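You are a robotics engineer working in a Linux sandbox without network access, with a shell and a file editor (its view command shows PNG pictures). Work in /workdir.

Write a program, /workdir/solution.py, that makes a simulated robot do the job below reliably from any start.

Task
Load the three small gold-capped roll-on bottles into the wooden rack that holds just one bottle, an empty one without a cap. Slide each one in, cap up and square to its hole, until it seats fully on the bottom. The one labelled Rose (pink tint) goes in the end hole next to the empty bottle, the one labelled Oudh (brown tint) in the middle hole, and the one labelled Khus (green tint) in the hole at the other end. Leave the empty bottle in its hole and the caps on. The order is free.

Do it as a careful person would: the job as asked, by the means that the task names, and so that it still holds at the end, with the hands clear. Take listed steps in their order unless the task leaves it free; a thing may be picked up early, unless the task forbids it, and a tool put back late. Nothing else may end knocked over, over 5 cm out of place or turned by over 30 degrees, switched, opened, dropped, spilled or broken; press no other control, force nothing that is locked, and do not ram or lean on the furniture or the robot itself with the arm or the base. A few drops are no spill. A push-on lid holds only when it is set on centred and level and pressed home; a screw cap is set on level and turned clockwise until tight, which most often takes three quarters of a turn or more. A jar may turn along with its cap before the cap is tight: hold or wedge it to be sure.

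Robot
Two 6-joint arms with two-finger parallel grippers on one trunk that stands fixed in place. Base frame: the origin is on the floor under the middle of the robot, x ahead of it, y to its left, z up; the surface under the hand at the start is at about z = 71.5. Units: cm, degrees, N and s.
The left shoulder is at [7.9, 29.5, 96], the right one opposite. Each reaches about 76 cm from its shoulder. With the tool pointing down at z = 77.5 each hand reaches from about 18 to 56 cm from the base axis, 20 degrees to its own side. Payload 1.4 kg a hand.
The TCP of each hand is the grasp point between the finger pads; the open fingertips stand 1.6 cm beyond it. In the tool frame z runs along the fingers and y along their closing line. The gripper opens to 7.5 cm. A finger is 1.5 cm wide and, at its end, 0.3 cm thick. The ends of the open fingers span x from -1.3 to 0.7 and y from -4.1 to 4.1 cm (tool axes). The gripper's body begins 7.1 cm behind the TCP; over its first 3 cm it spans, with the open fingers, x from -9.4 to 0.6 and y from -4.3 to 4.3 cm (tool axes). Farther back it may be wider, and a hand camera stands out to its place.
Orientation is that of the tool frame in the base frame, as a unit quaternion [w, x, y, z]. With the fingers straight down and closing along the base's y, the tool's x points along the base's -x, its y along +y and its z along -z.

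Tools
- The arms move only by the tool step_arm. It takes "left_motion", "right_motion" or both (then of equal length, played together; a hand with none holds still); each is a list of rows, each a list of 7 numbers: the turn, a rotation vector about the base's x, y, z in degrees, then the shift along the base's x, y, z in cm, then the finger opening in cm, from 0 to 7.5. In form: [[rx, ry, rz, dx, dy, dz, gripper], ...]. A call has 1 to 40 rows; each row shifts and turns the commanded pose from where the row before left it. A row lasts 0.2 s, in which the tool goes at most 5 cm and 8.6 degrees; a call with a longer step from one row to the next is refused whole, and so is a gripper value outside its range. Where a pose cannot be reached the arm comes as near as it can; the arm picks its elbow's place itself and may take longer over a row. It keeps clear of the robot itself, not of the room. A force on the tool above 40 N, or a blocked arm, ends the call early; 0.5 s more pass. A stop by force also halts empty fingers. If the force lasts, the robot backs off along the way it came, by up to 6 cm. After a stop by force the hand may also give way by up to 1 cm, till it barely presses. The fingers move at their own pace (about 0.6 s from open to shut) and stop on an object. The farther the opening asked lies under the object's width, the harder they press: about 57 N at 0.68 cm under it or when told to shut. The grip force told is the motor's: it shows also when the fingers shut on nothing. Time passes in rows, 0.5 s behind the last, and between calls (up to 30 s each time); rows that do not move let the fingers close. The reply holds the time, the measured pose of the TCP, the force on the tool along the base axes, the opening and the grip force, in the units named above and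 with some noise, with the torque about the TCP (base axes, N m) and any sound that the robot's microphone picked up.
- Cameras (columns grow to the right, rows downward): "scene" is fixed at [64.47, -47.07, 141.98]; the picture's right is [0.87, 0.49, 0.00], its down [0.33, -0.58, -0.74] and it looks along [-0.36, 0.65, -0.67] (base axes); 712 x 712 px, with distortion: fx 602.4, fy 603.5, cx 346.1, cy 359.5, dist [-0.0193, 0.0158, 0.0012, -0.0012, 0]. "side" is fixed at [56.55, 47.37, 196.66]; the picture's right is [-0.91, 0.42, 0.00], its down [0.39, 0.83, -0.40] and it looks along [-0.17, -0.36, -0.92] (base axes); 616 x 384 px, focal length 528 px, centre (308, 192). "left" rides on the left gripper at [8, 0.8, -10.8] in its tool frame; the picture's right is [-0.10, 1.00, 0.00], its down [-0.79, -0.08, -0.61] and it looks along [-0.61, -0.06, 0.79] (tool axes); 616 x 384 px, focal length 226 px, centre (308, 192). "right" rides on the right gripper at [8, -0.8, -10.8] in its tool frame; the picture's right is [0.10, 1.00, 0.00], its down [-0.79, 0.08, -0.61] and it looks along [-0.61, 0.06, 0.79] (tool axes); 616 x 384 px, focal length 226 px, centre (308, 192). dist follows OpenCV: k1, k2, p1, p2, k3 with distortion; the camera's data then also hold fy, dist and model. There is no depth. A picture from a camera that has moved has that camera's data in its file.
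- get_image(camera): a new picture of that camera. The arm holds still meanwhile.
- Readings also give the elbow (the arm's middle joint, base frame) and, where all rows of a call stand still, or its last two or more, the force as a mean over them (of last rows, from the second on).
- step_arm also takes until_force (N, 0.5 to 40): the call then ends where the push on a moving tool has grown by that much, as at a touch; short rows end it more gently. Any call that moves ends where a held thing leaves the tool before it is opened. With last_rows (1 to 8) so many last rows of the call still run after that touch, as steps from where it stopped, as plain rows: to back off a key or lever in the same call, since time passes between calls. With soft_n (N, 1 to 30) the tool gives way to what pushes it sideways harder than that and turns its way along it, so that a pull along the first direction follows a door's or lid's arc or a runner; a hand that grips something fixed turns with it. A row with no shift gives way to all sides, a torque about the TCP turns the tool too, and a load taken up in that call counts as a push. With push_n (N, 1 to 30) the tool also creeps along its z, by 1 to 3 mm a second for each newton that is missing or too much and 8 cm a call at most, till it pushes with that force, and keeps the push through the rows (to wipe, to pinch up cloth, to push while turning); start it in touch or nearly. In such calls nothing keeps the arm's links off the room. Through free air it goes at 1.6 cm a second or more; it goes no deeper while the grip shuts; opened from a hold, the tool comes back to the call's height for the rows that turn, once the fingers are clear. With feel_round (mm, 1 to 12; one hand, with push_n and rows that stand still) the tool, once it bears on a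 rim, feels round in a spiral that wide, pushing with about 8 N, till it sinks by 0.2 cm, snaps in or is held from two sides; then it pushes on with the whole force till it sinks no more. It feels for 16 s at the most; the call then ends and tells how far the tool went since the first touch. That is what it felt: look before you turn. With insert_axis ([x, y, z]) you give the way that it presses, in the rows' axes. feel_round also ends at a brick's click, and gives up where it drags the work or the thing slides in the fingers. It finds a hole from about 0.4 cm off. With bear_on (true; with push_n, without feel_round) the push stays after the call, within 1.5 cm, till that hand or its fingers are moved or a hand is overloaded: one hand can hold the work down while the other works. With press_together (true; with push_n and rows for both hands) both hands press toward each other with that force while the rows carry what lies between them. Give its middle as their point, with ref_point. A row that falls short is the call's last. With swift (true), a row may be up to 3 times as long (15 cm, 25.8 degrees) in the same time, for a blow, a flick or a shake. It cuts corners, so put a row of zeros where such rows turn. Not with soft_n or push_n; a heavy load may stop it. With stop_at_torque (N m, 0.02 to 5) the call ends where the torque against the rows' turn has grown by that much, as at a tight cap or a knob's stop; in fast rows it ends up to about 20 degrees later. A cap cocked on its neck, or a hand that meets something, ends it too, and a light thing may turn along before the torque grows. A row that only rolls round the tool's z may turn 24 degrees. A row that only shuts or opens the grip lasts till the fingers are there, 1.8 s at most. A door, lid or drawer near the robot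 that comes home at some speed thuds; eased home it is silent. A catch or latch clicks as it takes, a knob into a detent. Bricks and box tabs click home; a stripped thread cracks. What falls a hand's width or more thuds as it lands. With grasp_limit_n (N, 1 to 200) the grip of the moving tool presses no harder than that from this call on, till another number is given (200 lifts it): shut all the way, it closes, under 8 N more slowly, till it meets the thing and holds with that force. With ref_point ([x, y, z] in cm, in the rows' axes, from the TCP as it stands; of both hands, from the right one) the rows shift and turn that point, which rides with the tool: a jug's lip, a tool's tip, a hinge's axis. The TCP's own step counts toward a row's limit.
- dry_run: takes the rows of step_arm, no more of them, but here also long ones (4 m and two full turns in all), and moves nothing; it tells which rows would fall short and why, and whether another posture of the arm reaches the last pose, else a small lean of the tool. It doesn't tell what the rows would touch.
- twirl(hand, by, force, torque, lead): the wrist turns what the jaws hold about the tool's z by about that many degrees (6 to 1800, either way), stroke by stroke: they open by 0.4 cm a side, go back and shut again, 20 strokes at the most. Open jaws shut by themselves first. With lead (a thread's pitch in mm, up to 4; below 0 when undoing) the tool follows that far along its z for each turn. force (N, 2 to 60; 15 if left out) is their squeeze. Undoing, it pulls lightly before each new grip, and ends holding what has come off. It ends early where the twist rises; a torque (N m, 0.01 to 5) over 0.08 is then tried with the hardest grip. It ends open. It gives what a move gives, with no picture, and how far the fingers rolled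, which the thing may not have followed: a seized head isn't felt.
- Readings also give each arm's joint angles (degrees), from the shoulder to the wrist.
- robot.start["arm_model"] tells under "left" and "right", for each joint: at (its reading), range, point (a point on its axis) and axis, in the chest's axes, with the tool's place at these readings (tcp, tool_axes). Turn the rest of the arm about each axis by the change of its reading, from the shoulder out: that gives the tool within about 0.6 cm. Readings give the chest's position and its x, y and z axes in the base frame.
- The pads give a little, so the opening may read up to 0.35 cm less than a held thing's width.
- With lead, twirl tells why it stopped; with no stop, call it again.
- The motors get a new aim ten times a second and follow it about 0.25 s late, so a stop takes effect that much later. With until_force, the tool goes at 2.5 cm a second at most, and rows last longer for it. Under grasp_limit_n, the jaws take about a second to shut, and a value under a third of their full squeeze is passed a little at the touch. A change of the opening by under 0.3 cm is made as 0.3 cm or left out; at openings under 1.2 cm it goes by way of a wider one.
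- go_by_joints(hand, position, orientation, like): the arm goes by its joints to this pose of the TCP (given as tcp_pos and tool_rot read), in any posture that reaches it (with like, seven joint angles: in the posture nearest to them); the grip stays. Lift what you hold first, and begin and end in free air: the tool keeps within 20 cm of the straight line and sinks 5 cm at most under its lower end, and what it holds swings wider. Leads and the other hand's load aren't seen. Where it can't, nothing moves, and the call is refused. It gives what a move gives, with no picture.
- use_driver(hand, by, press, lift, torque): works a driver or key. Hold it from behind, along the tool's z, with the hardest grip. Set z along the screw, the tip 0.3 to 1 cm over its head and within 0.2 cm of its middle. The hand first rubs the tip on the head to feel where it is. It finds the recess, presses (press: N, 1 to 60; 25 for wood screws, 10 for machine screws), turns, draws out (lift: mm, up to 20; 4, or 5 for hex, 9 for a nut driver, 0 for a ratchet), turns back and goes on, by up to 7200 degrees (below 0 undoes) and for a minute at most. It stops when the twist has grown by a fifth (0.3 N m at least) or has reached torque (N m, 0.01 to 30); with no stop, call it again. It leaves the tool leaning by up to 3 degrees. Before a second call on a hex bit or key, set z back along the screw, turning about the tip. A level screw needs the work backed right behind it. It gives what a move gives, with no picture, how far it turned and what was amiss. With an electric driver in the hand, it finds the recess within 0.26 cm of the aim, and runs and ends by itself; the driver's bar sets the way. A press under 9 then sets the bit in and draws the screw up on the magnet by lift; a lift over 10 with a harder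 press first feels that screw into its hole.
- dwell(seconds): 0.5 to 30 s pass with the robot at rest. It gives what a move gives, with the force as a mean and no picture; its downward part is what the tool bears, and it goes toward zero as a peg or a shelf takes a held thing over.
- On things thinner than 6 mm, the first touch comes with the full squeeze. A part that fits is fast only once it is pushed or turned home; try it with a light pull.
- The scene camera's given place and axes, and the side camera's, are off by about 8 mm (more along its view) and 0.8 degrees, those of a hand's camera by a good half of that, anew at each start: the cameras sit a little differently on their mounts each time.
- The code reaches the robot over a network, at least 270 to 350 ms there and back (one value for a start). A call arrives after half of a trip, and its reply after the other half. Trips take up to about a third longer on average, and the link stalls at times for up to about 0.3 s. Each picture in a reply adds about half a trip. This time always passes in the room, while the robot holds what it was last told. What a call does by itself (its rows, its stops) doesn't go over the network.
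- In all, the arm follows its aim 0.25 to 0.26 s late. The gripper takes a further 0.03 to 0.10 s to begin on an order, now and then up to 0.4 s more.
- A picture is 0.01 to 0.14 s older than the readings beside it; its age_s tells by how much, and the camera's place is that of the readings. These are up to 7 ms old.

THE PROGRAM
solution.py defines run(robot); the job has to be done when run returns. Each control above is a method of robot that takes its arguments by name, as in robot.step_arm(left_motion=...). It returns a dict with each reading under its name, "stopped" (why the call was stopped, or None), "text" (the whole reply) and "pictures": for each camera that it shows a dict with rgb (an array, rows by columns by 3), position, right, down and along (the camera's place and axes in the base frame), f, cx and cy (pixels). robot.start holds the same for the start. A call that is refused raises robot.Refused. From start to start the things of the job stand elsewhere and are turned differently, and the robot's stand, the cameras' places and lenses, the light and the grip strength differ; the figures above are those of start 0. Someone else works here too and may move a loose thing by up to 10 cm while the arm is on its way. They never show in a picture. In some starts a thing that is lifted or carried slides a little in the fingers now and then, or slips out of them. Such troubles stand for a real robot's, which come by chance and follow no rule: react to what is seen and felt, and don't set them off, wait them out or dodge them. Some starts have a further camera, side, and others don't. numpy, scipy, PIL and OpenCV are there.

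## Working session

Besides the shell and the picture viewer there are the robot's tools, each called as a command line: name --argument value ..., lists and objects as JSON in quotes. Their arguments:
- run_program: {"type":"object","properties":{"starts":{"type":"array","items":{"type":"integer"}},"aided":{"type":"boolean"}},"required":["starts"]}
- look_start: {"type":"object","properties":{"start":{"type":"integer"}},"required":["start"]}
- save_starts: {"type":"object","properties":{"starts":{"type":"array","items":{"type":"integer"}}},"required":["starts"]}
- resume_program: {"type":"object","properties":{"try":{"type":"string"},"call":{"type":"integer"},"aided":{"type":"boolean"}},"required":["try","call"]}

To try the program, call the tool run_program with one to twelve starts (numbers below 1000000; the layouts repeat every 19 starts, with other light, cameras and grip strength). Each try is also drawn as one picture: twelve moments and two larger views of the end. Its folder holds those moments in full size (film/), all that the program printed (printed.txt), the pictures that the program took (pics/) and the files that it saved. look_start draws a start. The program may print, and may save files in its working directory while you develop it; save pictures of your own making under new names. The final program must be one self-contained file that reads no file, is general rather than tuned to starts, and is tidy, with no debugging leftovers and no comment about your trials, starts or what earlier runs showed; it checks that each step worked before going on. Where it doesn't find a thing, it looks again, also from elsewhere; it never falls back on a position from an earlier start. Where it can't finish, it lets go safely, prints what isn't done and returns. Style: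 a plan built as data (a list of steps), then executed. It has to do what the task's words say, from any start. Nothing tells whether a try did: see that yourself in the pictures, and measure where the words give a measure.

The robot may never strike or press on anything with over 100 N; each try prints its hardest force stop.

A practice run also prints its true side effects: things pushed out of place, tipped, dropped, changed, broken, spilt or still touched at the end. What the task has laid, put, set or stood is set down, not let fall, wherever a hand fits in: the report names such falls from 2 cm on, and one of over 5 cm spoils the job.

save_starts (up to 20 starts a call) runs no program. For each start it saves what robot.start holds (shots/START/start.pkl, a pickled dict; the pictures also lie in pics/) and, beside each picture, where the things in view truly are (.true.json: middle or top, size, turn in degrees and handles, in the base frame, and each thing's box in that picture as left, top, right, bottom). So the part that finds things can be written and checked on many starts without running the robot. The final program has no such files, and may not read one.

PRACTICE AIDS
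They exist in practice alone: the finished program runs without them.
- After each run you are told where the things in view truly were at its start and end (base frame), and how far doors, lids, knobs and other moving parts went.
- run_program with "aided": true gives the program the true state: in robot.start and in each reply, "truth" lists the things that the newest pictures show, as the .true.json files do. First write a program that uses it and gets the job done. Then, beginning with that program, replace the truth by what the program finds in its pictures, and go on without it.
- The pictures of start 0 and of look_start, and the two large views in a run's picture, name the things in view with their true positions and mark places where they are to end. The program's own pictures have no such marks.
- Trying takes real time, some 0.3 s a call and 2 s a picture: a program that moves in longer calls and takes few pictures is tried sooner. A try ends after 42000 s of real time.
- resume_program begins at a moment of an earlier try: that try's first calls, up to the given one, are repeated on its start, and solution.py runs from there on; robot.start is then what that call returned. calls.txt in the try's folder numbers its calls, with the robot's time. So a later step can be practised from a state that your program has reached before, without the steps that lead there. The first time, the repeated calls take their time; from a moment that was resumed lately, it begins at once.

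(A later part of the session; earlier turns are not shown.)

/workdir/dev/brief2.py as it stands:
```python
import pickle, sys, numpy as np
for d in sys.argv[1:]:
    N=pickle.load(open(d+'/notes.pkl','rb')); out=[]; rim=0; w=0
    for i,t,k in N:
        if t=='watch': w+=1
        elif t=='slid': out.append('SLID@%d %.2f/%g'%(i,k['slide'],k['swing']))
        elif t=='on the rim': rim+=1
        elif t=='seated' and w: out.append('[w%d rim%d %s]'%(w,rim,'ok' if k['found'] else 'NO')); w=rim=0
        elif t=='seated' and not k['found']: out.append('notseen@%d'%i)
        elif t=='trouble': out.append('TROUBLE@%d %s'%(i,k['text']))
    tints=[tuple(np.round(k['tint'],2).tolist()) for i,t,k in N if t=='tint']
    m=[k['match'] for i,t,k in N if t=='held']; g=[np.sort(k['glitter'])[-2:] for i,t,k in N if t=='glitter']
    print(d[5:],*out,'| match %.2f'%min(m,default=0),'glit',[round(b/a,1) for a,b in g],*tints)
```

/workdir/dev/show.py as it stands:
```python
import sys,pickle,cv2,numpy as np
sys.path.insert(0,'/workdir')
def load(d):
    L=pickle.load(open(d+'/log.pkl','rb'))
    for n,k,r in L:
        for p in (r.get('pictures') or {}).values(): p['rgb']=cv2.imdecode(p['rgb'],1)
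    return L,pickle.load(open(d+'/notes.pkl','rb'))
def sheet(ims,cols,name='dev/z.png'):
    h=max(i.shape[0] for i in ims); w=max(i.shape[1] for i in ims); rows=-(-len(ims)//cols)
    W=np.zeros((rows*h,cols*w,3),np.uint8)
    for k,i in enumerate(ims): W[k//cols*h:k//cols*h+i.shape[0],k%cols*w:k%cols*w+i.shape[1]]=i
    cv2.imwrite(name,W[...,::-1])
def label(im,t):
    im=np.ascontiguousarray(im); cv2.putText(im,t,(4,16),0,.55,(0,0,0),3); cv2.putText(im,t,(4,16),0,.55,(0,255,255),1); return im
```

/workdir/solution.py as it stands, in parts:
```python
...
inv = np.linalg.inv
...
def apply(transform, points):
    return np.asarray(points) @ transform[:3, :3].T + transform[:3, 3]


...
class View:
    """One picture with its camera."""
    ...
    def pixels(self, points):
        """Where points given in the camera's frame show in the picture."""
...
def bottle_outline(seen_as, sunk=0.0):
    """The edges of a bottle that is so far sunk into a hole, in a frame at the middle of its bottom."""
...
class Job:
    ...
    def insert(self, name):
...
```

run_program --starts '[27,28,29,30,31,32,33,34,35,36,37,38]'

```text
start 27: the program ran to its end; ended at 201 s after 145 calls; force stops 0; side effects: none; picture: runs/012_start27/film.png
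truly, at the start (base frame, cm): labelled roll-on bottle middle [62.2, 22.6, 74.8], turned -135.0 degrees; first sales rack hole top [41.2, 1.6, 72.3], turned -135.0 degrees; labelled roll-on bottle middle [53.0, 17.7, 74.8], turned -135.0 degrees; third sales rack hole top [36.1, -3.5, 72.3], turned -135.0 degrees; labelled roll-on bottle middle [48.1, 8.5, 74.8], turned -135.0 degrees; fifth sales rack hole top [31.0, -8.6, 72.3], turned -135.0 degrees; roll-on bottle middle [38.6, -1.0, 75.6], turned -135.0 degrees; sales rack middle [36.1, -3.5, 73.0], turned -135.0 degrees; gold cap middle [48.1, 8.5, 78.1], turned -135.0 degrees; felt pen middle [54.8, -10.8, 71.9], turned -37.0 degrees; tester card middle [33.9, -32.5, 71.5], turned -131.0 degrees; syringe plunger middle [59.2, -16.3, 72.4], slid to -0.0 (shut 0.0, open 5.8); syringe middle [60.6, -15.1, 72.4], turned -141.0 degrees; gold cap middle [53.0, 17.7, 78.1], turned -135.0 degrees; tester card middle [27.6, -40.3, 71.5], turned -140.0 degrees; roller plug middle [64.0, -0.4, 72.5], turned 62.0 degrees
truly, at the end (base frame, cm): labelled roll-on bottle middle [41.4, 1.4, 75.6], turned -136.0 degrees; first sales rack hole top [41.2, 1.5, 72.3], turned -135.0 degrees; labelled roll-on bottle middle [36.2, -3.8, 75.6], turned -138.0 degrees; third sales rack hole top [36.1, -3.6, 72.3], turned -135.0 degrees; labelled roll-on bottle middle [31.0, -8.7, 75.6], turned -135.0 degrees; fifth sales rack hole top [31.0, -8.7, 72.3], turned -135.0 degrees; roll-on bottle middle [38.7, -1.1, 75.6], turned -135.0 degrees; small glass beaker middle [18.4, -50.9, 74.4], turned -135.0 degrees; atomiser button middle [31.8, -65.8, 81.3], slid to -0.0 (shut 0.0, open 0.6); small steel funnel middle [28.6, -54.8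, 73.5], turned -135.0 degrees; tester card middle [27.6, -40.3, 71.5], turned -140.0 degrees; sponge middle [11.7, -60.4, 72.8]; rose water atomiser middle [31.8, -65.8, 75.8], turned -135.0 degrees; tester card middle [33.9, -32.5, 71.5], turned -131.0 degrees; oil pump middle [32.6, -84.2, 90.4], slid to -0.0 (shut 0.0, open 1.3); glass stirring rod middle [41.4, -77.4, 77.5], turned -135.0 degrees
truly, parts that move: syringe plunger slides from 0 (shut) to 58 (open) mm: -0 at the start, -0 to -0 on the way, -0 at the end; atomiser button slides from 0 (shut) to 6 (open) mm: -0 at the start, -0 to -0 on the way, -0 at the end; oil pump slides from 0 (shut) to 13 (open) mm: -0 at the start, -0 to -0 on the way, -0 at the end
Khus: left hand, tilt 30, heading -47
Oudh: left hand, tilt 30, heading -44
Rose: left hand, tilt 30, heading -37
All three bottles are seated.

start 28: the program ran to its end; ended at 200 s after 130 calls; force stops 0; side effects: none; picture: runs/012_start28/film.png
truly, at the start (base frame, cm): labelled roll-on bottle middle [65.8, 4.9, 74.8], turned -135.0 degrees; first sales rack hole top [44.7, -16.1, 72.3], turned -135.0 degrees; labelled roll-on bottle middle [56.6, 0.0, 74.8], turned -135.0 degrees; third sales rack hole top [39.6, -21.2, 72.3], turned -135.0 degrees; labelled roll-on bottle middle [51.6, -9.2, 74.8], turned -135.0 degrees; fifth sales rack hole top [34.5, -26.3, 72.3], turned -135.0 degrees; roll-on bottle middle [42.1, -18.7, 75.6], turned -135.0 degrees; sales rack middle [39.6, -21.2, 73.0], turned -135.0 degrees; gold cap middle [51.6, -9.2, 78.1], turned -135.0 degrees; gold cap middle [56.6, 0.0, 78.1], turned -135.0 degrees; felt pen middle [58.4, -28.5, 71.9], turned -37.0 degrees; gold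 cap middle [65.8, 4.9, 78.1], turned -135.0 degrees; tester card middle [37.5, -50.2, 71.5], turned -131.0 degrees; syringe plunger middle [62.7, -33.9, 72.4], slid to -0.0 (shut 0.0, open 5.8); syringe middle [64.2, -32.8, 72.4], turned -141.0 degrees; roller plug middle [67.6, -18.0, 72.5], turned 62.0 degrees
truly, at the end (base frame, cm): labelled roll-on bottle middle [44.9, -16.3, 75.6], turned -144.0 degrees; first sales rack hole top [44.7, -16.2, 72.3], turned -136.0 degrees; labelled roll-on bottle middle [39.6, -21.2, 75.6], turned -148.0 degrees; third sales rack hole top [39.5, -21.2, 72.3], turned -136.0 degrees; labelled roll-on bottle middle [34.5, -26.3, 75.6], turned -137.0 degrees; fifth sales rack hole top [34.4, -26.2, 72.3], turned -136.0 degrees; roll-on bottle middle [42.1, -18.7, 75.6], turned -136.0 degrees; gold cap middle [34.5, -26.3, 78.9], turned -137.0 degrees; tester card middle [31.1, -58.0, 71.5], turned -140.0 degrees; tester card middle [37.5, -50.2, 71.5], turned -131.0 degrees; small glass beaker middle [21.9, -68.6, 74.4], turned -135.0 degrees; gold cap middle [39.6, -21.2, 78.9], turned -148.0 degrees; small steel funnel middle [32.2, -72.5, 73.5], turned -135.0 degrees; sales rack middle [39.5, -21.2, 73.0], turned -136.0 degrees; sponge middle [15.2, -78.1, 72.8]; atomiser button middle [35.4, -83.4, 81.3], slid to -0.0 (shut 0.0, open 0.6)
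truly, parts that move: syringe plunger slides from 0 (shut) to 58 (open) mm: -0 at the start, -0 to -0 on the way, -0 at the end; atomiser button slides from 0 (shut) to 6 (open) mm: -0 at the start, -0 to -0 on the way, -0 at the end
Khus: left hand, tilt 38, heading -52
Oudh: left hand, tilt 34, heading -41
Rose: left hand, tilt 42, heading -43
All three bottles are seated.

start 29: the program ran to its end; ended at 369 s after 447 calls; force stops 0; side effects: none; picture: runs/012_start29/film.png
truly, at the start (base frame, cm): labelled roll-on bottle middle [55.2, 15.6, 74.8], turned -135.0 degrees; first sales rack hole top [34.1, -5.5, 72.3], turned -135.0 degrees; labelled roll-on bottle middle [46.0, 10.6, 74.8], turned -135.0 degrees; third sales rack hole top [29.0, -10.6, 72.3], turned -135.0 degrees; labelled roll-on bottle middle [41.0, 1.4, 74.8], turned -135.0 degrees; fifth sales rack hole top [23.9, -15.7, 72.3], turned -135.0 degrees; roll-on bottle middle [31.5, -8.1, 75.6], turned -135.0 degrees; sales rack middle [29.0, -10.6, 73.0], turned -135.0 degrees; gold cap middle [41.0, 1.4, 78.1], turned -135.0 degrees; felt pen middle [47.7, -17.9, 71.9], turned -37.0 degrees; syringe plunger middle [52.1, -23.3, 72.4], slid to -0.0 (shut 0.0, open 5.8); syringe middle [53.5, -22.2, 72.4], turned -141.0 degrees; tester card middle [26.9, -39.6, 71.5], turned -131.0 degrees; roller plug middle [57.0, -7.4, 72.5], turned 62.0 degrees; roll-on bottle middle [55.7, -45.3, 87.8], turned -115.0 degrees; roller plug middle [59.8, -10.4, 72.5], turned -31.0 degrees
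truly, at the end (base frame, cm): labelled roll-on bottle middle [34.3, -5.8, 75.6], turned -143.0 degrees; first sales rack hole top [34.2, -5.7, 72.3], turned -134.0 degrees; labelled roll-on bottle middle [29.3, -11.1, 75.6], turned -141.0 degrees; third sales rack hole top [29.2, -10.9, 72.3], turned -134.0 degrees; labelled roll-on bottle middle [24.3, -16.4, 75.6], turned -135.0 degrees; fifth sales rack hole top [24.2, -16.1, 72.3], turned -134.0 degrees; roll-on bottle middle [31.7, -8.3, 75.6], turned -134.0 degrees; tester card middle [20.5, -47.4, 71.5], turned -140.0 degrees; tester card middle [26.9, -39.6, 71.5], turned -131.0 degrees; small glass beaker middle [11.3, -58.0, 74.4], turned -135.0 degrees; small steel funnel middle [21.6, -61.9, 73.5], turned -135.0 degrees; atomiser button middle [24.7, -72.8, 81.3], slid to -0.0 (shut 0.0, open 0.6); rose water atomiser middle [24.7, -72.8, 75.8], turned -135.0 degrees; roll-on bottle middle [55.7, -45.3, 87.8], turned -115.0 degrees; gold cap middle [24.3, -16.4, 78.9], turned -135.0 degrees; sponge middle [4.6, -67.5, 72.8]
truly, parts that move: syringe plunger slides from 0 (shut) to 58 (open) mm: -0 at the start, -0 to -0 on the way, -0 at the end; atomiser button slides from 0 (shut) to 6 (open) mm: -0 at the start, -0 to -0 on the way, -0 at the end
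Khus: left hand, tilt 42, heading -101
Oudh: left hand, tilt 30, heading -46
Rose: left hand, tilt 30, heading -36
All three bottles are seated.

start 30: the program ran to its end; ended at 213 s after 155 calls; force stops 0; side effects: none; picture: runs/012_start30/film.png
truly, at the start (base frame, cm): labelled roll-on bottle middle [62.2, 8.5, 74.8], turned -135.0 degrees; first sales rack hole top [41.2, -12.6, 72.3], turned -135.0 degrees; labelled roll-on bottle middle [53.0, 3.5, 74.8], turned -135.0 degrees; third sales rack hole top [36.1, -17.7, 72.3], turned -135.0 degrees; labelled roll-on bottle middle [48.1, -5.7, 74.8], turned -135.0 degrees; fifth sales rack hole top [31.0, -22.8, 72.3], turned -135.0 degrees; roll-on bottle middle [38.6, -15.1, 75.6], turned -135.0 degrees; sales rack middle [36.1, -17.7, 73.0], turned -135.0 degrees; gold cap middle [48.1, -5.7, 78.1], turned -135.0 degrees; tester card middle [33.9, -46.7, 71.5], turned -131.0 degrees; felt pen middle [54.8, -25.0, 71.9], turned -37.0 degrees; syringe plunger middle [59.2, -30.4, 72.4], slid to -0.0 (shut 0.0, open 5.8); syringe middle [60.6, -29.3, 72.4], turned -141.0 degrees; tester card middle [27.6, -54.4, 71.5], turned -140.0 degrees; gold cap middle [53.0, 3.5, 78.1], turned -135.0 degrees; roller plug middle [64.0, -14.5, 72.5], turned 62.0 degrees
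truly, at the end (base frame, cm): labelled roll-on bottle middle [41.2, -12.5, 75.6], turned -134.0 degrees; first sales rack hole top [41.0, -12.4, 72.3], turned -135.0 degrees; labelled roll-on bottle middle [35.9, -17.4, 75.6], turned -124.0 degrees; third sales rack hole top [35.9, -17.5, 72.3], turned -135.0 degrees; labelled roll-on bottle middle [30.9, -22.6, 75.6], turned -140.0 degrees; fifth sales rack hole top [30.8, -22.6, 72.3], turned -135.0 degrees; roll-on bottle middle [38.5, -15.0, 75.6], turned -135.0 degrees; tester card middle [27.6, -54.4, 71.5], turned -140.0 degrees; tester card middle [33.9, -46.7, 71.5], turned -131.0 degrees; small glass beaker middle [18.4, -65.1, 74.4], turned -135.0 degrees; gold cap middle [30.9, -22.6, 78.9], turned -140.0 degrees; small steel funnel middle [28.6, -68.9, 73.5], turned -135.0 degrees; atomiser button middle [31.8, -79.9, 81.3], slid to -0.0 (shut 0.0, open 0.6); gold cap middle [35.9, -17.4, 78.9], turned -124.0 degrees; sponge middle [11.7, -74.6, 72.8]; rose water atomiser middle [31.8, -79.9, 75.8], turned -135.0 degrees
truly, parts that move: syringe plunger slides from 0 (shut) to 58 (open) mm: -0 at the start, -0 to -0 on the way, -0 at the end; atomiser button slides from 0 (shut) to 6 (open) mm: -0 at the start, -0 to -0 on the way, -0 at the end
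Khus: left hand, tilt 30, heading -41
Oudh: left hand, tilt 30, heading -50
Rose: left hand, tilt 30, heading -21
All three bottles are seated.

start 31: the program ran to its end; ended at 304 s after 322 calls; force stops 0; side effects: none; picture: runs/012_start31/film.png
truly, at the start (base frame, cm): labelled roll-on bottle middle [55.2, 8.5, 74.8], turned -135.0 degrees; first sales rack hole top [34.1, -12.6, 72.3], turned -135.0 degrees; labelled roll-on bottle middle [46.0, 3.5, 74.8], turned -135.0 degrees; third sales rack hole top [29.0, -17.7, 72.3], turned -135.0 degrees; labelled roll-on bottle middle [41.0, -5.7, 74.8], turned -135.0 degrees; fifth sales rack hole top [23.9, -22.8, 72.3], turned -135.0 degrees; roll-on bottle middle [31.5, -15.1, 75.6], turned -135.0 degrees; sales rack middle [29.0, -17.7, 73.0], turned -135.0 degrees; gold cap middle [41.0, -5.7, 78.1], turned -135.0 degrees; felt pen middle [47.7, -25.0, 71.9], turned -37.0 degrees; syringe plunger middle [52.1, -30.4, 72.4], slid to -0.0 (shut 0.0, open 5.8); syringe middle [53.5, -29.3, 72.4], turned -141.0 degrees; tester card middle [26.9, -46.7, 71.5], turned -131.0 degrees; gold cap middle [46.0, 3.5, 78.1], turned -135.0 degrees; roller plug middle [57.0, -14.5, 72.5], turned 62.0 degrees; roll-on bottle middle [55.7, -52.4, 87.8], turned -115.0 degrees
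truly, at the end (base frame, cm): labelled roll-on bottle middle [34.3, -13.0, 75.6], turned -139.0 degrees; first sales rack hole top [34.2, -12.8, 72.3], turned -136.0 degrees; labelled roll-on bottle middle [29.0, -18.0, 75.6], turned -147.0 degrees; third sales rack hole top [29.1, -17.8, 72.3], turned -136.0 degrees; labelled roll-on bottle middle [23.9, -23.1, 75.6], turned -161.0 degrees; fifth sales rack hole top [23.9, -22.8, 72.3], turned -136.0 degrees; roll-on bottle middle [31.7, -15.3, 75.6], turned -136.0 degrees; tester card middle [26.9, -46.7, 71.5], turned -131.0 degrees; tester card middle [20.5, -54.4, 71.5], turned -140.0 degrees; gold cap middle [23.9, -23.1, 78.9], turned -161.0 degrees; small glass beaker middle [11.3, -65.1, 74.4], turned -135.0 degrees; roll-on bottle middle [55.7, -52.4, 87.8], turned -115.0 degrees; small steel funnel middle [21.6, -68.9, 73.5], turned -135.0 degrees; gold cap middle [29.0, -18.0, 78.9], turned -147.0 degrees; atomiser button middle [24.7, -79.9, 81.3], slid to -0.0 (shut 0.0, open 0.6); black screw cap middle [60.0, -52.0, 85.8], turned -135.0 degrees
truly, parts that move: syringe plunger slides from 0 (shut) to 58 (open) mm: -0 at the start, -0 to -0 on the way, -0 at the end; atomiser button slides from 0 (shut) to 6 (open) mm: -0 at the start, -0 to -0 on the way, -0 at the end
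Khus: left hand, tilt 30, heading -46
Oudh: left hand, tilt 30, heading -44
Rose: left hand, tilt 30, heading -44
All three bottles are seated.

start 32: the program ran to its end; ended at 209 s after 154 calls; force stops 0; side effects: none; picture: runs/012_start32/film.png
truly, at the start (base frame, cm): labelled roll-on bottle middle [62.2, 15.6, 74.8], turned -135.0 degrees; first sales rack hole top [41.2, -5.5, 72.3], turned -135.0 degrees; labelled roll-on bottle middle [53.0, 10.6, 74.8], turned -135.0 degrees; third sales rack hole top [36.1, -10.6, 72.3], turned -135.0 degrees; labelled roll-on bottle middle [48.1, 1.4, 74.8], turned -135.0 degrees; fifth sales rack hole top [31.0, -15.7, 72.3], turned -135.0 degrees; roll-on bottle middle [38.6, -8.1, 75.6], turned -135.0 degrees; sales rack middle [36.1, -10.6, 73.0], turned -135.0 degrees; gold cap middle [48.1, 1.4, 78.1], turned -135.0 degrees; felt pen middle [54.8, -17.9, 71.9], turned -37.0 degrees; gold cap middle [53.0, 10.6, 78.1], turned -135.0 degrees; tester card middle [33.9, -39.6, 71.5], turned -131.0 degrees; syringe plunger middle [59.2, -23.3, 72.4], slid to -0.0 (shut 0.0, open 5.8); syringe middle [60.6, -22.2, 72.4], turned -141.0 degrees; roller plug middle [64.0, -7.4, 72.5], turned 62.0 degrees
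truly, at the end (base frame, cm): labelled roll-on bottle middle [41.4, -5.6, 75.6], turned -137.0 degrees; first sales rack hole top [41.2, -5.5, 72.3], turned -135.0 degrees; labelled roll-on bottle middle [36.2, -10.8, 75.6], turned -136.0 degrees; third sales rack hole top [36.1, -10.6, 72.3], turned -135.0 degrees; labelled roll-on bottle middle [31.1, -15.8, 75.6], turned -143.0 degrees; fifth sales rack hole top [31.0, -15.7, 72.3], turned -135.0 degrees; roll-on bottle middle [38.6, -8.1, 75.6], turned -135.0 degrees; small glass beaker middle [18.4, -58.0, 74.4], turned -135.0 degrees; tester card middle [27.6, -47.4, 71.5], turned -140.0 degrees; small steel funnel middle [28.6, -61.9, 73.5], turned -135.0 degrees; tester card middle [33.9, -39.6, 71.5], turned -131.0 degrees; atomiser button middle [31.8, -72.8, 81.3], slid to -0.0 (shut 0.0, open 0.6); sponge middle [11.7, -67.5, 72.8]; rose water atomiser middle [31.8, -72.8, 75.8], turned -135.0 degrees; gold cap middle [31.1, -15.8, 78.9], turned -143.0 degrees; roll-on bottle middle [62.7, -45.3, 87.8], turned -115.0 degrees
truly, parts that move: syringe plunger slides from 0 (shut) to 58 (open) mm: -0 at the start, -0 to -0 on the way, -0 at the end; atomiser button slides from 0 (shut) to 6 (open) mm: -0 at the start, -0 to -0 on the way, -0 at the end
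Khus: left hand, tilt 30, heading -34
Oudh: left hand, tilt 30, heading -42
Rose: left hand, tilt 30, heading -34
All three bottles are seated.

start 33: the program ran to its end; ended at 213 s after 144 calls; force stops 0; side effects: none; picture: runs/012_start33/film.png
truly, at the start (base frame, cm): labelled roll-on bottle middle [65.8, 19.1, 74.8], turned -135.0 degrees; first sales rack hole top [44.7, -2.0, 72.3], turned -135.0 degrees; labelled roll-on bottle middle [56.6, 14.2, 74.8], turned -135.0 degrees; third sales rack hole top [39.6, -7.1, 72.3], turned -135.0 degrees; labelled roll-on bottle middle [51.6, 5.0, 74.8], turned -135.0 degrees; fifth sales rack hole top [34.5, -12.2, 72.3], turned -135.0 degrees; roll-on bottle middle [42.1, -4.5, 75.6], turned -135.0 degrees; sales rack middle [39.6, -7.1, 73.0], turned -135.0 degrees; gold cap middle [51.6, 5.0, 78.1], turned -135.0 degrees; felt pen middle [58.4, -14.3, 71.9], turned -37.0 degrees; tester card middle [37.5, -36.1, 71.5], turned -131.0 degrees; gold cap middle [56.6, 14.2, 78.1], turned -135.0 degrees; syringe plunger middle [62.7, -19.8, 72.4], slid to -0.0 (shut 0.0, open 5.8); syringe middle [64.2, -18.6, 72.4], turned -141.0 degrees; tester card middle [31.1, -43.8, 71.5], turned -140.0 degrees; roller plug middle [67.6, -3.9, 72.5], turned 62.0 degrees
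truly, at the end (base frame, cm): labelled roll-on bottle middle [45.0, -2.2, 75.6], turned -136.0 degrees; first sales rack hole top [44.8, -2.1, 72.3], turned -134.0 degrees; labelled roll-on bottle middle [39.9, -7.4, 75.6], turned -131.0 degrees; third sales rack hole top [39.8, -7.3, 72.3], turned -134.0 degrees; labelled roll-on bottle middle [34.8, -12.6, 75.6], turned -143.0 degrees; fifth sales rack hole top [34.8, -12.5, 72.3], turned -134.0 degrees; roll-on bottle middle [42.3, -4.7, 75.6], turned -134.0 degrees; small glass beaker middle [21.9, -54.4, 74.4], turned -135.0 degrees; tester card middle [31.1, -43.8, 71.5], turned -140.0 degrees; small steel funnel middle [32.2, -58.3, 73.5], turned -135.0 degrees; atomiser button middle [35.4, -69.3, 81.3], slid to -0.0 (shut 0.0, open 0.6); sponge middle [15.2, -64.0, 72.8]; tester card middle [37.5, -36.1, 71.5], turned -131.0 degrees; rose water atomiser middle [35.4, -69.3, 75.8], turned -135.0 degrees; gold cap middle [34.8, -12.6, 78.9], turned -143.0 degrees; oil pump middle [36.1, -87.7, 90.4], slid to -0.0 (shut 0.0, open 1.3)
truly, parts that move: syringe plunger slides from 0 (shut) to 58 (open) mm: -0 at the start, -0 to -0 on the way, -0 at the end; atomiser button slides from 0 (shut) to 6 (open) mm: -0 at the start, -0 to -0 on the way, -0 at the end; oil pump slides from 0 (shut) to 13 (open) mm: -0 at the start, -0 to -0 on the way, -0 at the end
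Khus: left hand, tilt 30, heading -38
Oudh: left hand, tilt 30, heading -47
Rose: left hand, tilt 34, heading -30
All three bottles are seated.

start 34: the program ran to its end; ended at 256 s after 153 calls; force stops 0; side effects: none; picture: runs/012_start34/film.png
truly, at the start (base frame, cm): labelled roll-on bottle middle [72.8, 19.1, 74.8], turned -135.0 degrees; first sales rack hole top [51.8, -2.0, 72.3], turned -135.0 degrees; labelled roll-on bottle middle [63.6, 14.2, 74.8], turned -135.0 degrees; third sales rack hole top [46.7, -7.1, 72.3], turned -135.0 degrees; labelled roll-on bottle middle [58.7, 5.0, 74.8], turned -135.0 degrees; fifth sales rack hole top [41.6, -12.2, 72.3], turned -135.0 degrees; roll-on bottle middle [49.2, -4.5, 75.6], turned -135.0 degrees; gold cap middle [58.7, 5.0, 78.1], turned -135.0 degrees; gold cap middle [63.6, 14.2, 78.1], turned -135.0 degrees; sales rack middle [46.7, -7.1, 73.0], turned -135.0 degrees; gold cap middle [72.8, 19.1, 78.1], turned -135.0 degrees; tester card middle [44.6, -36.1, 71.5], turned -131.0 degrees
truly, at the end (base frame, cm): labelled roll-on bottle middle [52.0, -2.1, 75.6], turned -154.0 degrees; first sales rack hole top [51.8, -2.1, 72.3], turned -134.0 degrees; labelled roll-on bottle middle [47.1, -7.3, 75.6], turned -141.0 degrees; third sales rack hole top [46.9, -7.3, 72.3], turned -134.0 degrees; labelled roll-on bottle middle [42.0, -12.7, 75.6], turned -139.0 degrees; fifth sales rack hole top [41.9, -12.5, 72.3], turned -134.0 degrees; roll-on bottle middle [49.4, -4.7, 75.6], turned -134.0 degrees; small glass beaker middle [29.0, -54.4, 74.4], turned -135.0 degrees; sponge middle [22.3, -64.0, 72.8]; tester card middle [38.2, -43.8, 71.5], turned -140.0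 degrees; small steel funnel middle [39.3, -58.3, 73.5], turned -135.0 degrees; atomiser button middle [42.4, -69.3, 81.3], slid to -0.0 (shut 0.0, open 0.6); tester card middle [44.6, -36.1, 71.5], turned -131.0 degrees; rose water atomiser middle [42.4, -69.3, 75.8], turned -135.0 degrees; kitchen scale middle [12.7, -77.1, 72.4], turned -135.0 degrees; gold cap middle [42.0, -12.7, 78.9], turned -139.0 degrees
truly, parts that move: syringe plunger slides from 0 (shut) to 58 (open) mm: -0 at the start, -0 to -0 on the way, -0 at the end; atomiser button slides from 0 (shut) to 6 (open) mm: -0 at the start, -0 to -0 on the way, -0 at the end
Khus: left hand, tilt 30, heading -45
Oudh: left hand, tilt 30, heading -26
Rose: left hand, tilt 50, heading -19
load Rose: it has been moved
Rose: left hand, tilt 54, heading -20
All three bottles are seated.

start 35: the program ran to its end; ended at 217 s after 163 calls; force stops 0; side effects: none; picture: runs/012_start35/film.png
truly, at the start (base frame, cm): labelled roll-on bottle middle [62.2, 15.6, 74.8], turned -135.0 degrees; first sales rack hole top [41.2, -5.5, 72.3], turned -135.0 degrees; labelled roll-on bottle middle [53.0, 10.6, 74.8], turned -135.0 degrees; third sales rack hole top [36.1, -10.6, 72.3], turned -135.0 degrees; labelled roll-on bottle middle [48.1, 1.4, 74.8], turned -135.0 degrees; fifth sales rack hole top [31.0, -15.7, 72.3], turned -135.0 degrees; roll-on bottle middle [38.6, -8.1, 75.6], turned -135.0 degrees; sales rack middle [36.1, -10.6, 73.0], turned -135.0 degrees; gold cap middle [48.1, 1.4, 78.1], turned -135.0 degrees; felt pen middle [54.8, -17.9, 71.9], turned -37.0 degrees; gold cap middle [53.0, 10.6, 78.1], turned -135.0 degrees; syringe plunger middle [59.2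, -23.3, 72.4], slid to -0.0 (shut 0.0, open 5.8); syringe middle [60.6, -22.2, 72.4], turned -141.0 degrees; tester card middle [33.9, -39.6, 71.5], turned -131.0 degrees; roller plug middle [64.0, -7.4, 72.5], turned 62.0 degrees; steel plug dish middle [65.8, -8.5, 72.3], turned -135.0 degrees
truly, at the end (base frame, cm): labelled roll-on bottle middle [41.4, -5.7, 75.6], turned -136.0 degrees; first sales rack hole top [41.2, -5.6, 72.3], turned -135.0 degrees; labelled roll-on bottle middle [36.3, -10.8, 75.6], turned -136.0 degrees; third sales rack hole top [36.2, -10.7, 72.3], turned -135.0 degrees; labelled roll-on bottle middle [31.1, -15.9, 75.6], turned -143.0 degrees; fifth sales rack hole top [31.1, -15.8, 72.3], turned -135.0 degrees; roll-on bottle middle [38.7, -8.1, 75.6], turned -135.0 degrees; small glass beaker middle [18.4, -58.0, 74.4], turned -135.0 degrees; tester card middle [27.6, -47.4, 71.5], turned -140.0 degrees; tester card middle [33.9, -39.6, 71.5], turned -131.0 degrees; small steel funnel middle [28.6, -61.9, 73.5], turned -135.0 degrees; atomiser button middle [31.8, -72.8, 81.3], slid to -0.0 (shut 0.0, open 0.6); sponge middle [11.7, -67.5, 72.8]; rose water atomiser middle [31.8, -72.8, 75.8], turned -135.0 degrees; gold cap middle [31.1, -15.9, 78.9], turned -143.0 degrees; roll-on bottle middle [62.7, -45.3, 87.8], turned -115.0 degrees
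truly, parts that move: syringe plunger slides from 0 (shut) to 58 (open) mm: -0 at the start, -0 to -0 on the way, -0 at the end; atomiser button slides from 0 (shut) to 6 (open) mm: -0 at the start, -0 to -0 on the way, -0 at the end
Khus: left hand, tilt 30, heading -35
Oudh: left hand, tilt 30, heading -43
Rose: left hand, tilt 30, heading -45
All three bottles are seated.

start 36: the program ran to its end; ended at 202 s after 138 calls; force stops 0; side effects: none; picture: runs/012_start36/film.png
truly, at the start (base frame, cm): labelled roll-on bottle middle [65.8, 19.1, 74.8], turned -135.0 degrees; first sales rack hole top [44.7, -2.0, 72.3], turned -135.0 degrees; labelled roll-on bottle middle [56.6, 14.1, 74.8], turned -135.0 degrees; third sales rack hole top [39.6, -7.1, 72.3], turned -135.0 degrees; labelled roll-on bottle middle [51.6, 4.9, 74.8], turned -135.0 degrees; fifth sales rack hole top [34.5, -12.2, 72.3], turned -135.0 degrees; roll-on bottle middle [42.1, -4.5, 75.6], turned -135.0 degrees; sales rack middle [39.6, -7.1, 73.0], turned -135.0 degrees; gold cap middle [51.6, 4.9, 78.1], turned -135.0 degrees; felt pen middle [58.4, -14.3, 71.9], turned -37.0 degrees; tester card middle [37.5, -36.1, 71.5], turned -131.0 degrees; syringe plunger middle [62.7, -19.8, 72.4], slid to -0.0 (shut 0.0, open 5.8); syringe middle [64.2, -18.6, 72.4], turned -141.0 degrees; tester card middle [31.1, -43.8, 71.5], turned -140.0 degrees; gold cap middle [56.6, 14.1, 78.1], turned -135.0 degrees; roller plug middle [67.6, -3.9, 72.5], turned 62.0 degrees
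truly, at the end (base frame, cm): labelled roll-on bottle middle [44.9, -2.1, 75.6], turned -136.0 degrees; first sales rack hole top [44.7, -2.1, 72.3], turned -135.0 degrees; labelled roll-on bottle middle [39.8, -7.3, 75.6], turned -136.0 degrees; third sales rack hole top [39.7, -7.2, 72.3], turned -135.0 degrees; labelled roll-on bottle middle [34.8, -12.3, 75.6], turned -143.0 degrees; fifth sales rack hole top [34.6, -12.3, 72.3], turned -135.0 degrees; roll-on bottle middle [42.2, -4.6, 75.6], turned -135.0 degrees; small glass beaker middle [21.9, -54.4, 74.4], turned -135.0 degrees; tester card middle [31.1, -43.8, 71.5], turned -140.0 degrees; small steel funnel middle [32.2, -58.3, 73.5], turned -135.0 degrees; atomiser button middle [35.4, -69.3, 81.3], slid to -0.0 (shut 0.0, open 0.6); sponge middle [15.2, -64.0, 72.8]; tester card middle [37.5, -36.1, 71.5], turned -131.0 degrees; rose water atomiser middle [35.4, -69.3, 75.8], turned -135.0 degrees; gold cap middle [34.8, -12.3, 78.9], turned -143.0 degrees; kitchen scale middle [5.7, -77.1, 72.4], turned -135.0 degrees
truly, parts that move: syringe plunger slides from 0 (shut) to 58 (open) mm: -0 at the start, -0 to -0 on the way, -0 at the end; atomiser button slides from 0 (shut) to 6 (open) mm: -0 at the start, -0 to -0 on the way, -0 at the end; oil pump slides from 0 (shut) to 13 (open) mm: -0 at the start, -0 to -0 on the way, -0 at the end
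Khus: left hand, tilt 30, heading -39
Oudh: left hand, tilt 30, heading -48
Rose: left hand, tilt 34, heading -31
All three bottles are seated.

start 37: the program ran to its end; ended at 270 s after 151 calls; force stops 0; side effects: none; picture: runs/012_start37/film.png
truly, at the start (base frame, cm): labelled roll-on bottle middle [72.8, 19.1, 74.8], turned -135.0 degrees; first sales rack hole top [51.8, -2.0, 72.3], turned -135.0 degrees; labelled roll-on bottle middle [63.6, 14.1, 74.8], turned -135.0 degrees; third sales rack hole top [46.7, -7.1, 72.3], turned -135.0 degrees; labelled roll-on bottle middle [58.7, 4.9, 74.8], turned -135.0 degrees; fifth sales rack hole top [41.6, -12.2, 72.3], turned -135.0 degrees; roll-on bottle middle [49.2, -4.5, 75.6], turned -135.0 degrees; sales rack middle [46.7, -7.1, 73.0], turned -135.0 degrees; gold cap middle [58.7, 4.9, 78.1], turned -135.0 degrees; gold cap middle [63.6, 14.1, 78.1], turned -135.0 degrees; tester card middle [44.5, -36.1, 71.5], turned -131.0 degrees; felt pen middle [65.4, -14.3, 71.9], turned -37.0 degrees; tester card middle [38.2, -43.8, 71.5], turned -140.0 degrees; gold cap middle [72.8, 19.1, 78.1], turned -135.0 degrees; syringe plunger middle [69.8, -19.8, 72.4], slid to -0.0 (shut 0.0, open 5.8)
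truly, at the end (base frame, cm): labelled roll-on bottle middle [52.2, -2.0, 75.6], turned -125.0 degrees; first sales rack hole top [52.1, -1.8, 72.3], turned -135.0 degrees; labelled roll-on bottle middle [47.2, -7.0, 75.6], turned -139.0 degrees; third sales rack hole top [47.0, -6.9, 72.3], turned -135.0 degrees; labelled roll-on bottle middle [42.1, -12.0, 75.6], turned -134.0 degrees; fifth sales rack hole top [41.9, -12.0, 72.3], turned -135.0 degrees; roll-on bottle middle [49.6, -4.3, 75.6], turned -137.0 degrees; small glass beaker middle [29.0, -54.4, 74.4], turned -135.0 degrees; sponge middle [22.3, -64.0, 72.8]; tester card middle [38.2, -43.8, 71.5], turned -140.0 degrees; small steel funnel middle [39.2, -58.3, 73.5], turned -135.0 degrees; atomiser button middle [42.4, -69.3, 81.3], slid to -0.0 (shut 0.0, open 0.6); tester card middle [44.5, -36.1, 71.5], turned -131.0 degrees; rose water atomiser middle [42.4, -69.3, 75.8], turned -135.0 degrees; kitchen scale middle [12.7, -77.1, 72.4], turned -135.0 degrees; kitchen scale tare button middle [2.8, -74.9, 73.4], slid to -0.0 (shut 0.0, open 0.2)
truly, parts that move: syringe plunger slides from 0 (shut) to 58 (open) mm: -0 at the start, -0 to -0 on the way, -0 at the end; atomiser button slides from 0 (shut) to 6 (open) mm: -0 at the start, -0 to -0 on the way, -0 at the end; kitchen scale tare button slides from 0 (shut) to 2 (open) mm: -0 at the start, -0 to -0 on the way, -0 at the end; oil pump slides from 0 (shut) to 13 (open) mm: -0 at the start, -0 to -0 on the way, -0 at the end
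Khus: right hand, tilt 42, heading 24
Oudh: left hand, tilt 34, heading -34
Rose: left hand, tilt 54, heading -28
load Rose: it has been moved
Rose: left hand, tilt 46, heading -29
load Rose: it has been moved
Rose: left hand, tilt 50, heading -20
All three bottles are seated.

start 38: the program ran to its end; ended at 287 s after 202 calls; force stops 0; side effects: none; picture: runs/012_start38/film.png
truly, at the start (base frame, cm): labelled roll-on bottle middle [62.2, 22.6, 74.8], turned -135.0 degrees; first sales rack hole top [41.2, 1.6, 72.3], turned -135.0 degrees; labelled roll-on bottle middle [53.0, 17.7, 74.8], turned -135.0 degrees; third sales rack hole top [36.1, -3.5, 72.3], turned -135.0 degrees; labelled roll-on bottle middle [48.1, 8.5, 74.8], turned -135.0 degrees; fifth sales rack hole top [31.0, -8.6, 72.3], turned -135.0 degrees; roll-on bottle middle [38.6, -1.0, 75.6], turned -135.0 degrees; sales rack middle [36.1, -3.5, 73.0], turned -135.0 degrees; gold cap middle [48.1, 8.5, 78.1], turned -135.0 degrees; tester card middle [33.9, -32.5, 71.5], turned -131.0 degrees; felt pen middle [54.8, -10.8, 71.9], turned -37.0 degrees; gold cap middle [53.0, 17.7, 78.1], turned -135.0 degrees; tester card middle [27.6, -40.3, 71.5], turned -140.0 degrees; syringe plunger middle [59.2, -16.2, 72.4], slid to -0.0 (shut 0.0, open 5.8); syringe middle [60.6, -15.1, 72.4], turned -141.0 degrees
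truly, at the end (base frame, cm): labelled roll-on bottle middle [41.4, 1.4, 75.6], turned -141.0 degrees; first sales rack hole top [41.3, 1.4, 72.3], turned -135.0 degrees; labelled roll-on bottle middle [36.3, -3.8, 75.6], turned -149.0 degrees; third sales rack hole top [36.2, -3.7, 72.3], turned -135.0 degrees; labelled roll-on bottle middle [31.2, -8.8, 75.6], turned -135.0 degrees; fifth sales rack hole top [31.1, -8.7, 72.3], turned -135.0 degrees; roll-on bottle middle [38.7, -1.1, 75.6], turned -135.0 degrees; small glass beaker middle [18.4, -50.9, 74.4], turned -135.0 degrees; atomiser button middle [31.8, -65.8, 81.3], slid to -0.0 (shut 0.0, open 0.6); small steel funnel middle [28.6, -54.8, 73.5], turned -135.0 degrees; tester card middle [27.6, -40.3, 71.5], turned -140.0 degrees; sponge middle [11.7, -60.4, 72.8]; rose water atomiser middle [31.8, -65.8, 75.8], turned -135.0 degrees; tester card middle [33.9, -32.5, 71.5], turned -131.0 degrees; oil pump middle [32.6, -84.2, 90.4], slid to -0.0 (shut 0.0, open 1.3); glass stirring rod middle [41.4, -77.4, 77.5], turned -135.0 degrees
truly, parts that move: syringe plunger slides from 0 (shut) to 58 (open) mm: -0 at the start, -0 to -0 on the way, -0 at the end; atomiser button slides from 0 (shut) to 6 (open) mm: -0 at the start, -0 to -0 on the way, -0 at the end; oil pump slides from 0 (shut) to 13 (open) mm: -0 at the start, -0 to -0 on the way, -0 at the end
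Khus: left hand, tilt 30, heading -46
Oudh: left hand, tilt 30, heading -43
Rose: left hand, tilt 30, heading -36
All three bottles are seated.
```

```bash
cd /workdir && python3 dev/brief2.py runs/012_* ; for r in 34 37; do python3 - <<EOF
import pickle,numpy as np
np.set_printoptions(precision=2,suppress=True,linewidth=200)
N=pickle.load(open('runs/012_start$r/notes.pkl','rb'))
print($r)
for i,t,k in N:
    if t=='bottle' and k['bottle'][0,3]>69: print(i,t,'%.2f/%d s%.1f'%(k['agree'],k['seen'],k['surprise']),k['bottle'][:3,3],'eye',k['eye'][:3,3])
    if t=='guess' and k['at'][0]>69 and k['score']>.2: print(i,t,'%.2f'%k['score'],k['at'])
    if t=='trouble': print(i,k)
EOF
done
```

```text
012_start27 [w7 rim0 ok] [w8 rim0 ok] [w7 rim0 ok] | match 0.90 glit [np.float32(3.7)] (-0.27000001072883606, -0.17000000178813934) (-0.23999999463558197, -0.7400000095367432) (0.30000001192092896, -0.5799999833106995)
012_start28 [w7 rim0 ok] [w7 rim0 ok] [w8 rim0 ok] | match 0.84 glit [np.float32(5.3)] (-0.23000000417232513, -0.20999999344348907) (-0.10999999940395355, -0.6299999952316284) (0.28999999165534973, -0.44999998807907104) (-0.20000000298023224, -0.8399999737739563) (-0.23000000417232513, -0.11999999731779099)
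012_start29 [w14 rim1 ok] [w17 rim1 ok] [w8 rim0 ok] | match 0.87 glit [np.float32(3.8)] (0.25999999046325684, -0.6600000262260437) (-0.4699999988079071, -0.8799999952316284) (-0.4300000071525574, -0.23999999463558197)
012_start30 [w11 rim0 ok] [w9 rim0 ok] [w7 rim0 ok] | match 0.85 glit [np.float32(3.7)] (-0.23000000417232513, -0.2199999988079071) (-0.20999999344348907, -0.7699999809265137) (0.2800000011920929, -0.6200000047683716)
012_start31 [w12 rim0 ok] [w15 rim1 ok] [w7 rim0 ok] | match 0.91 glit [np.float32(2.8)] (0.3100000023841858, -0.5699999928474426) (-0.23999999463558197, -0.15000000596046448) (-0.20999999344348907, -0.8399999737739563)
012_start32 [w8 rim0 ok] [w7 rim0 ok] [w8 rim0 ok] | match 0.91 glit [np.float32(4.1)] (0.3100000023841858, -0.5699999928474426) (-0.30000001192092896, -0.14000000059604645) (-0.23999999463558197, -0.8299999833106995)
012_start33 [w9 rim0 ok] SLID@79 1.60/0 [w11 rim0 ok] SLID@120 0.25/0 [w9 rim0 ok] | match 0.80 glit [np.float32(3.4)] (-0.27000001072883606, -0.1599999964237213) (-0.14000000059604645, -0.7599999904632568) (0.3199999928474426, -0.44999998807907104)
012_start34 [w17 rim1 ok] [w7 rim0 ok] TROUBLE@119 it has been moved [w7 rim0 ok] | match 0.90 glit [np.float32(5.0)] (-0.019999999552965164, -0.6000000238418579) (-0.10999999940395355, -0.09000000357627869) (0.33000001311302185, -0.3100000023841858) (-0.20999999344348907, 0.009999999776482582) (-0.15000000596046448, -0.029999999329447746)
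012_start35 [w14 rim1 ok] [w9 rim0 ok] [w8 rim0 ok] | match 0.91 glit [np.float32(5.3)] (0.2800000011920929, -0.5400000214576721) (-0.20000000298023224, -0.7300000190734863) (-0.25, -0.15000000596046448)
012_start36 [w7 rim0 ok] [w8 rim0 ok] [w9 rim0 ok] | match 0.91 glit [np.float32(4.4)] (0.30000001192092896, -0.47999998927116394) (-0.18000000715255737, -0.7799999713897705) (-0.27000001072883606, -0.15000000596046448)
012_start37 [w7 rim0 ok] SLID@84 0.25/0 [w8 rim0 ok] TROUBLE@109 it has been moved TROUBLE@113 it has been moved [w9 rim0 ok] | match 0.87 glit [np.float32(2.0)] (0.23999999463558197, -0.5899999737739563) (-0.20999999344348907, -0.8199999928474426) (-0.25, -0.2199999988079071) (-0.3100000023841858, -0.8199999928474426) (-0.27000001072883606, -0.20999999344348907) (-0.029999999329447746, -0.20999999344348907) (-0.27000001072883606, -0.17000000178813934)
012_start38 [w15 rim1 ok] [w28 rim3 ok] [w7 rim0 ok] | match 0.89 glit [np.float32(3.8)] (0.3199999928474426, -0.5400000214576721) (-0.25, -0.7300000190734863) (-0.33000001311302185, -0.23000000417232513)
34
21 guess 1.00 [73.25 19.25 71.5 ]
21 bottle 0.87/63 s3.5 [72.86 19.28 71.43] eye [53.1  22.25 89.66]
111 bottle 0.81/63 s3.4 [72.81 19.1  71.39] eye [52.89 26.84 84.67]
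113 bottle 0.84/56 s3.4 [72.85 19.   71.39] eye [59.64 24.21 81.56]
115 bottle 0.77/56 s3.6 [72.88 19.02 71.38] eye [59.71 24.21 78.16]
117 bottle 0.77/56 s3.3 [72.88 19.02 71.38] eye [60.1  24.25 78.24]
119 bottle 0.52/56 s4.0 [72.88 19.01 71.38] eye [59.63 24.26 78.07]
119 guess 0.77 [74.63 18.27 71.5 ]
119 bottle 0.55/56 s3.6 [74.25 18.38 71.47] eye [59.65 24.21 78.06]
119 {'text': 'it has been moved'}
123 bottle 0.62/56 s3.3 [73.86 18.64 71.43] eye [52.77 26.95 83.64]
125 bottle 0.48/56 s3.4 [73.82 18.54 71.43] eye [61.07 24.11 80.84]
125 guess 0.93 [74.11 18.39 71.5 ]
125 bottle 0.46/56 s3.6 [74.22 18.21 71.46] eye [61.07 24.   80.91]
125 bottle 0.86/56 s3.5 [73.12 18.67 71.46] eye [61.12 23.95 80.78]
127 bottle 0.82/56 s3.2 [73.15 18.64 71.46] eye [59.95 24.02 77.01]
129 bottle 0.90/39 s2.3 [73.13 18.63 71.46] eye [59.93 23.97 77.  ]
37
25 guess 0.89 [73.75 20.5  71.5 ]
25 bottle 0.78/63 s3.5 [73.51 20.39 71.38] eye [51.65  2.82 87.95]
105 bottle 0.32/56 s2.9 [73.15 20.58 71.3 ] eye [54.2  31.67 83.42]
105 guess 0.95 [72.51 18.39 71.5 ]
105 bottle 0.84/56 s3.7 [72.35 18.56 71.38] eye [54.05 31.83 83.74]
107 bottle 0.89/56 s3.5 [72.19 18.44 71.38] eye [60.6  25.62 80.44]
109 bottle 0.54/56 s3.9 [72.18 18.43 71.38] eye [60.38 25.56 77.09]
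109 guess 0.50 [69.19 19.94 71.5 ]
109 bottle 0.45/56 s3.5 [69.35 19.8  71.38] eye [60.34 25.6  77.11]
109 bottle 0.55/56 s3.7 [69.79 19.89 71.38] eye [60.27 25.61 77.1 ]
109 {'text': 'it has been moved'}
113 bottle 0.37/63 s3.7 [70.31 19.76 71.26] eye [53.13 29.83 85.33]
113 guess 0.93 [72.29 18.64 71.5 ]
113 bottle 0.86/63 s3.4 [72.16 18.64 71.38] eye [53.46 29.79 85.39]
113 {'text': 'it has been moved'}
117 bottle 0.81/63 s3.6 [72.01 18.45 71.26] eye [52.76 26.44 84.43]
119 bottle 0.88/56 s3.0 [72.   18.46 71.26] eye [59.58 23.67 81.47]
121 bottle 0.70/56 s3.6 [72.02 18.47 71.26] eye [59.57 23.77 77.82]
123 bottle 0.95/38 s2.1 [72.09 18.49 71.26] eye [59.57 23.78 77.56]
```

```bash
cd /workdir && cat > dev/z2.py <<'EOF'
import sys; sys.path.insert(0,'/workdir/dev')
from show import *
import solution as S
COL=[(255,255,0),(0,128,255),(255,0,255),(0,255,0),(0,255,255),(255,255,255)]
ims=[]
for a in sys.argv[1:]:
    d,ids=a.split(':'); L,N=load('runs/'+d)
    for i in map(int,ids.split(',')):
        v=S.View(list(L[i][2]['pictures'].values())[0])
        k=[k for j,t,k in N if j==i and t=='bottle'][0]; sa=S.inv(k['eye'])@k['bottle']
        c=v.pixels(S.apply(sa,[[0,0,4]]))[0]; w,h,Z=80,170,4
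        x0,y0=int(c[0]-w/2),int(c[1]-h/2)
        M=np.float32([[1/Z,0,x0],[0,1/Z,y0]])
        im=cv2.warpAffine(v.rgb,M,(w*Z,h*Z),flags=cv2.INTER_CUBIC|cv2.WARP_INVERSE_MAP).clip(0,255).astype(np.uint8)
        o=S.bottle_outline(sa); P=v.pixels(S.apply(sa,o.points))
        for p,kk in zip(P,o.kind): cv2.circle(im,(int((p[0]-x0)*Z),int((p[1]-y0)*Z)),1,COL[kk],-1)
        print(d,i,np.round(k['kinds'],2))
        ims.append(label(im,'%s %d %.2f'%(d[-7:],i,k['agree'])))
sheet(ims,min(6,len(ims)))
EOF
python3 dev/z2.py 012_start34:117,119,125 012_start37:107,109
```

```text
012_start34 117 [0.86 0.76 1.   0.   0.5 ]
012_start34 119 [0.57 0.43 1.   0.   0.14]
012_start34 125 [1.   0.48 0.07 0.   0.64]
012_start37 107 [1.   0.9  0.79 0.   0.93]
012_start37 109 [0.57 0.43 0.57 0.   0.64]
```

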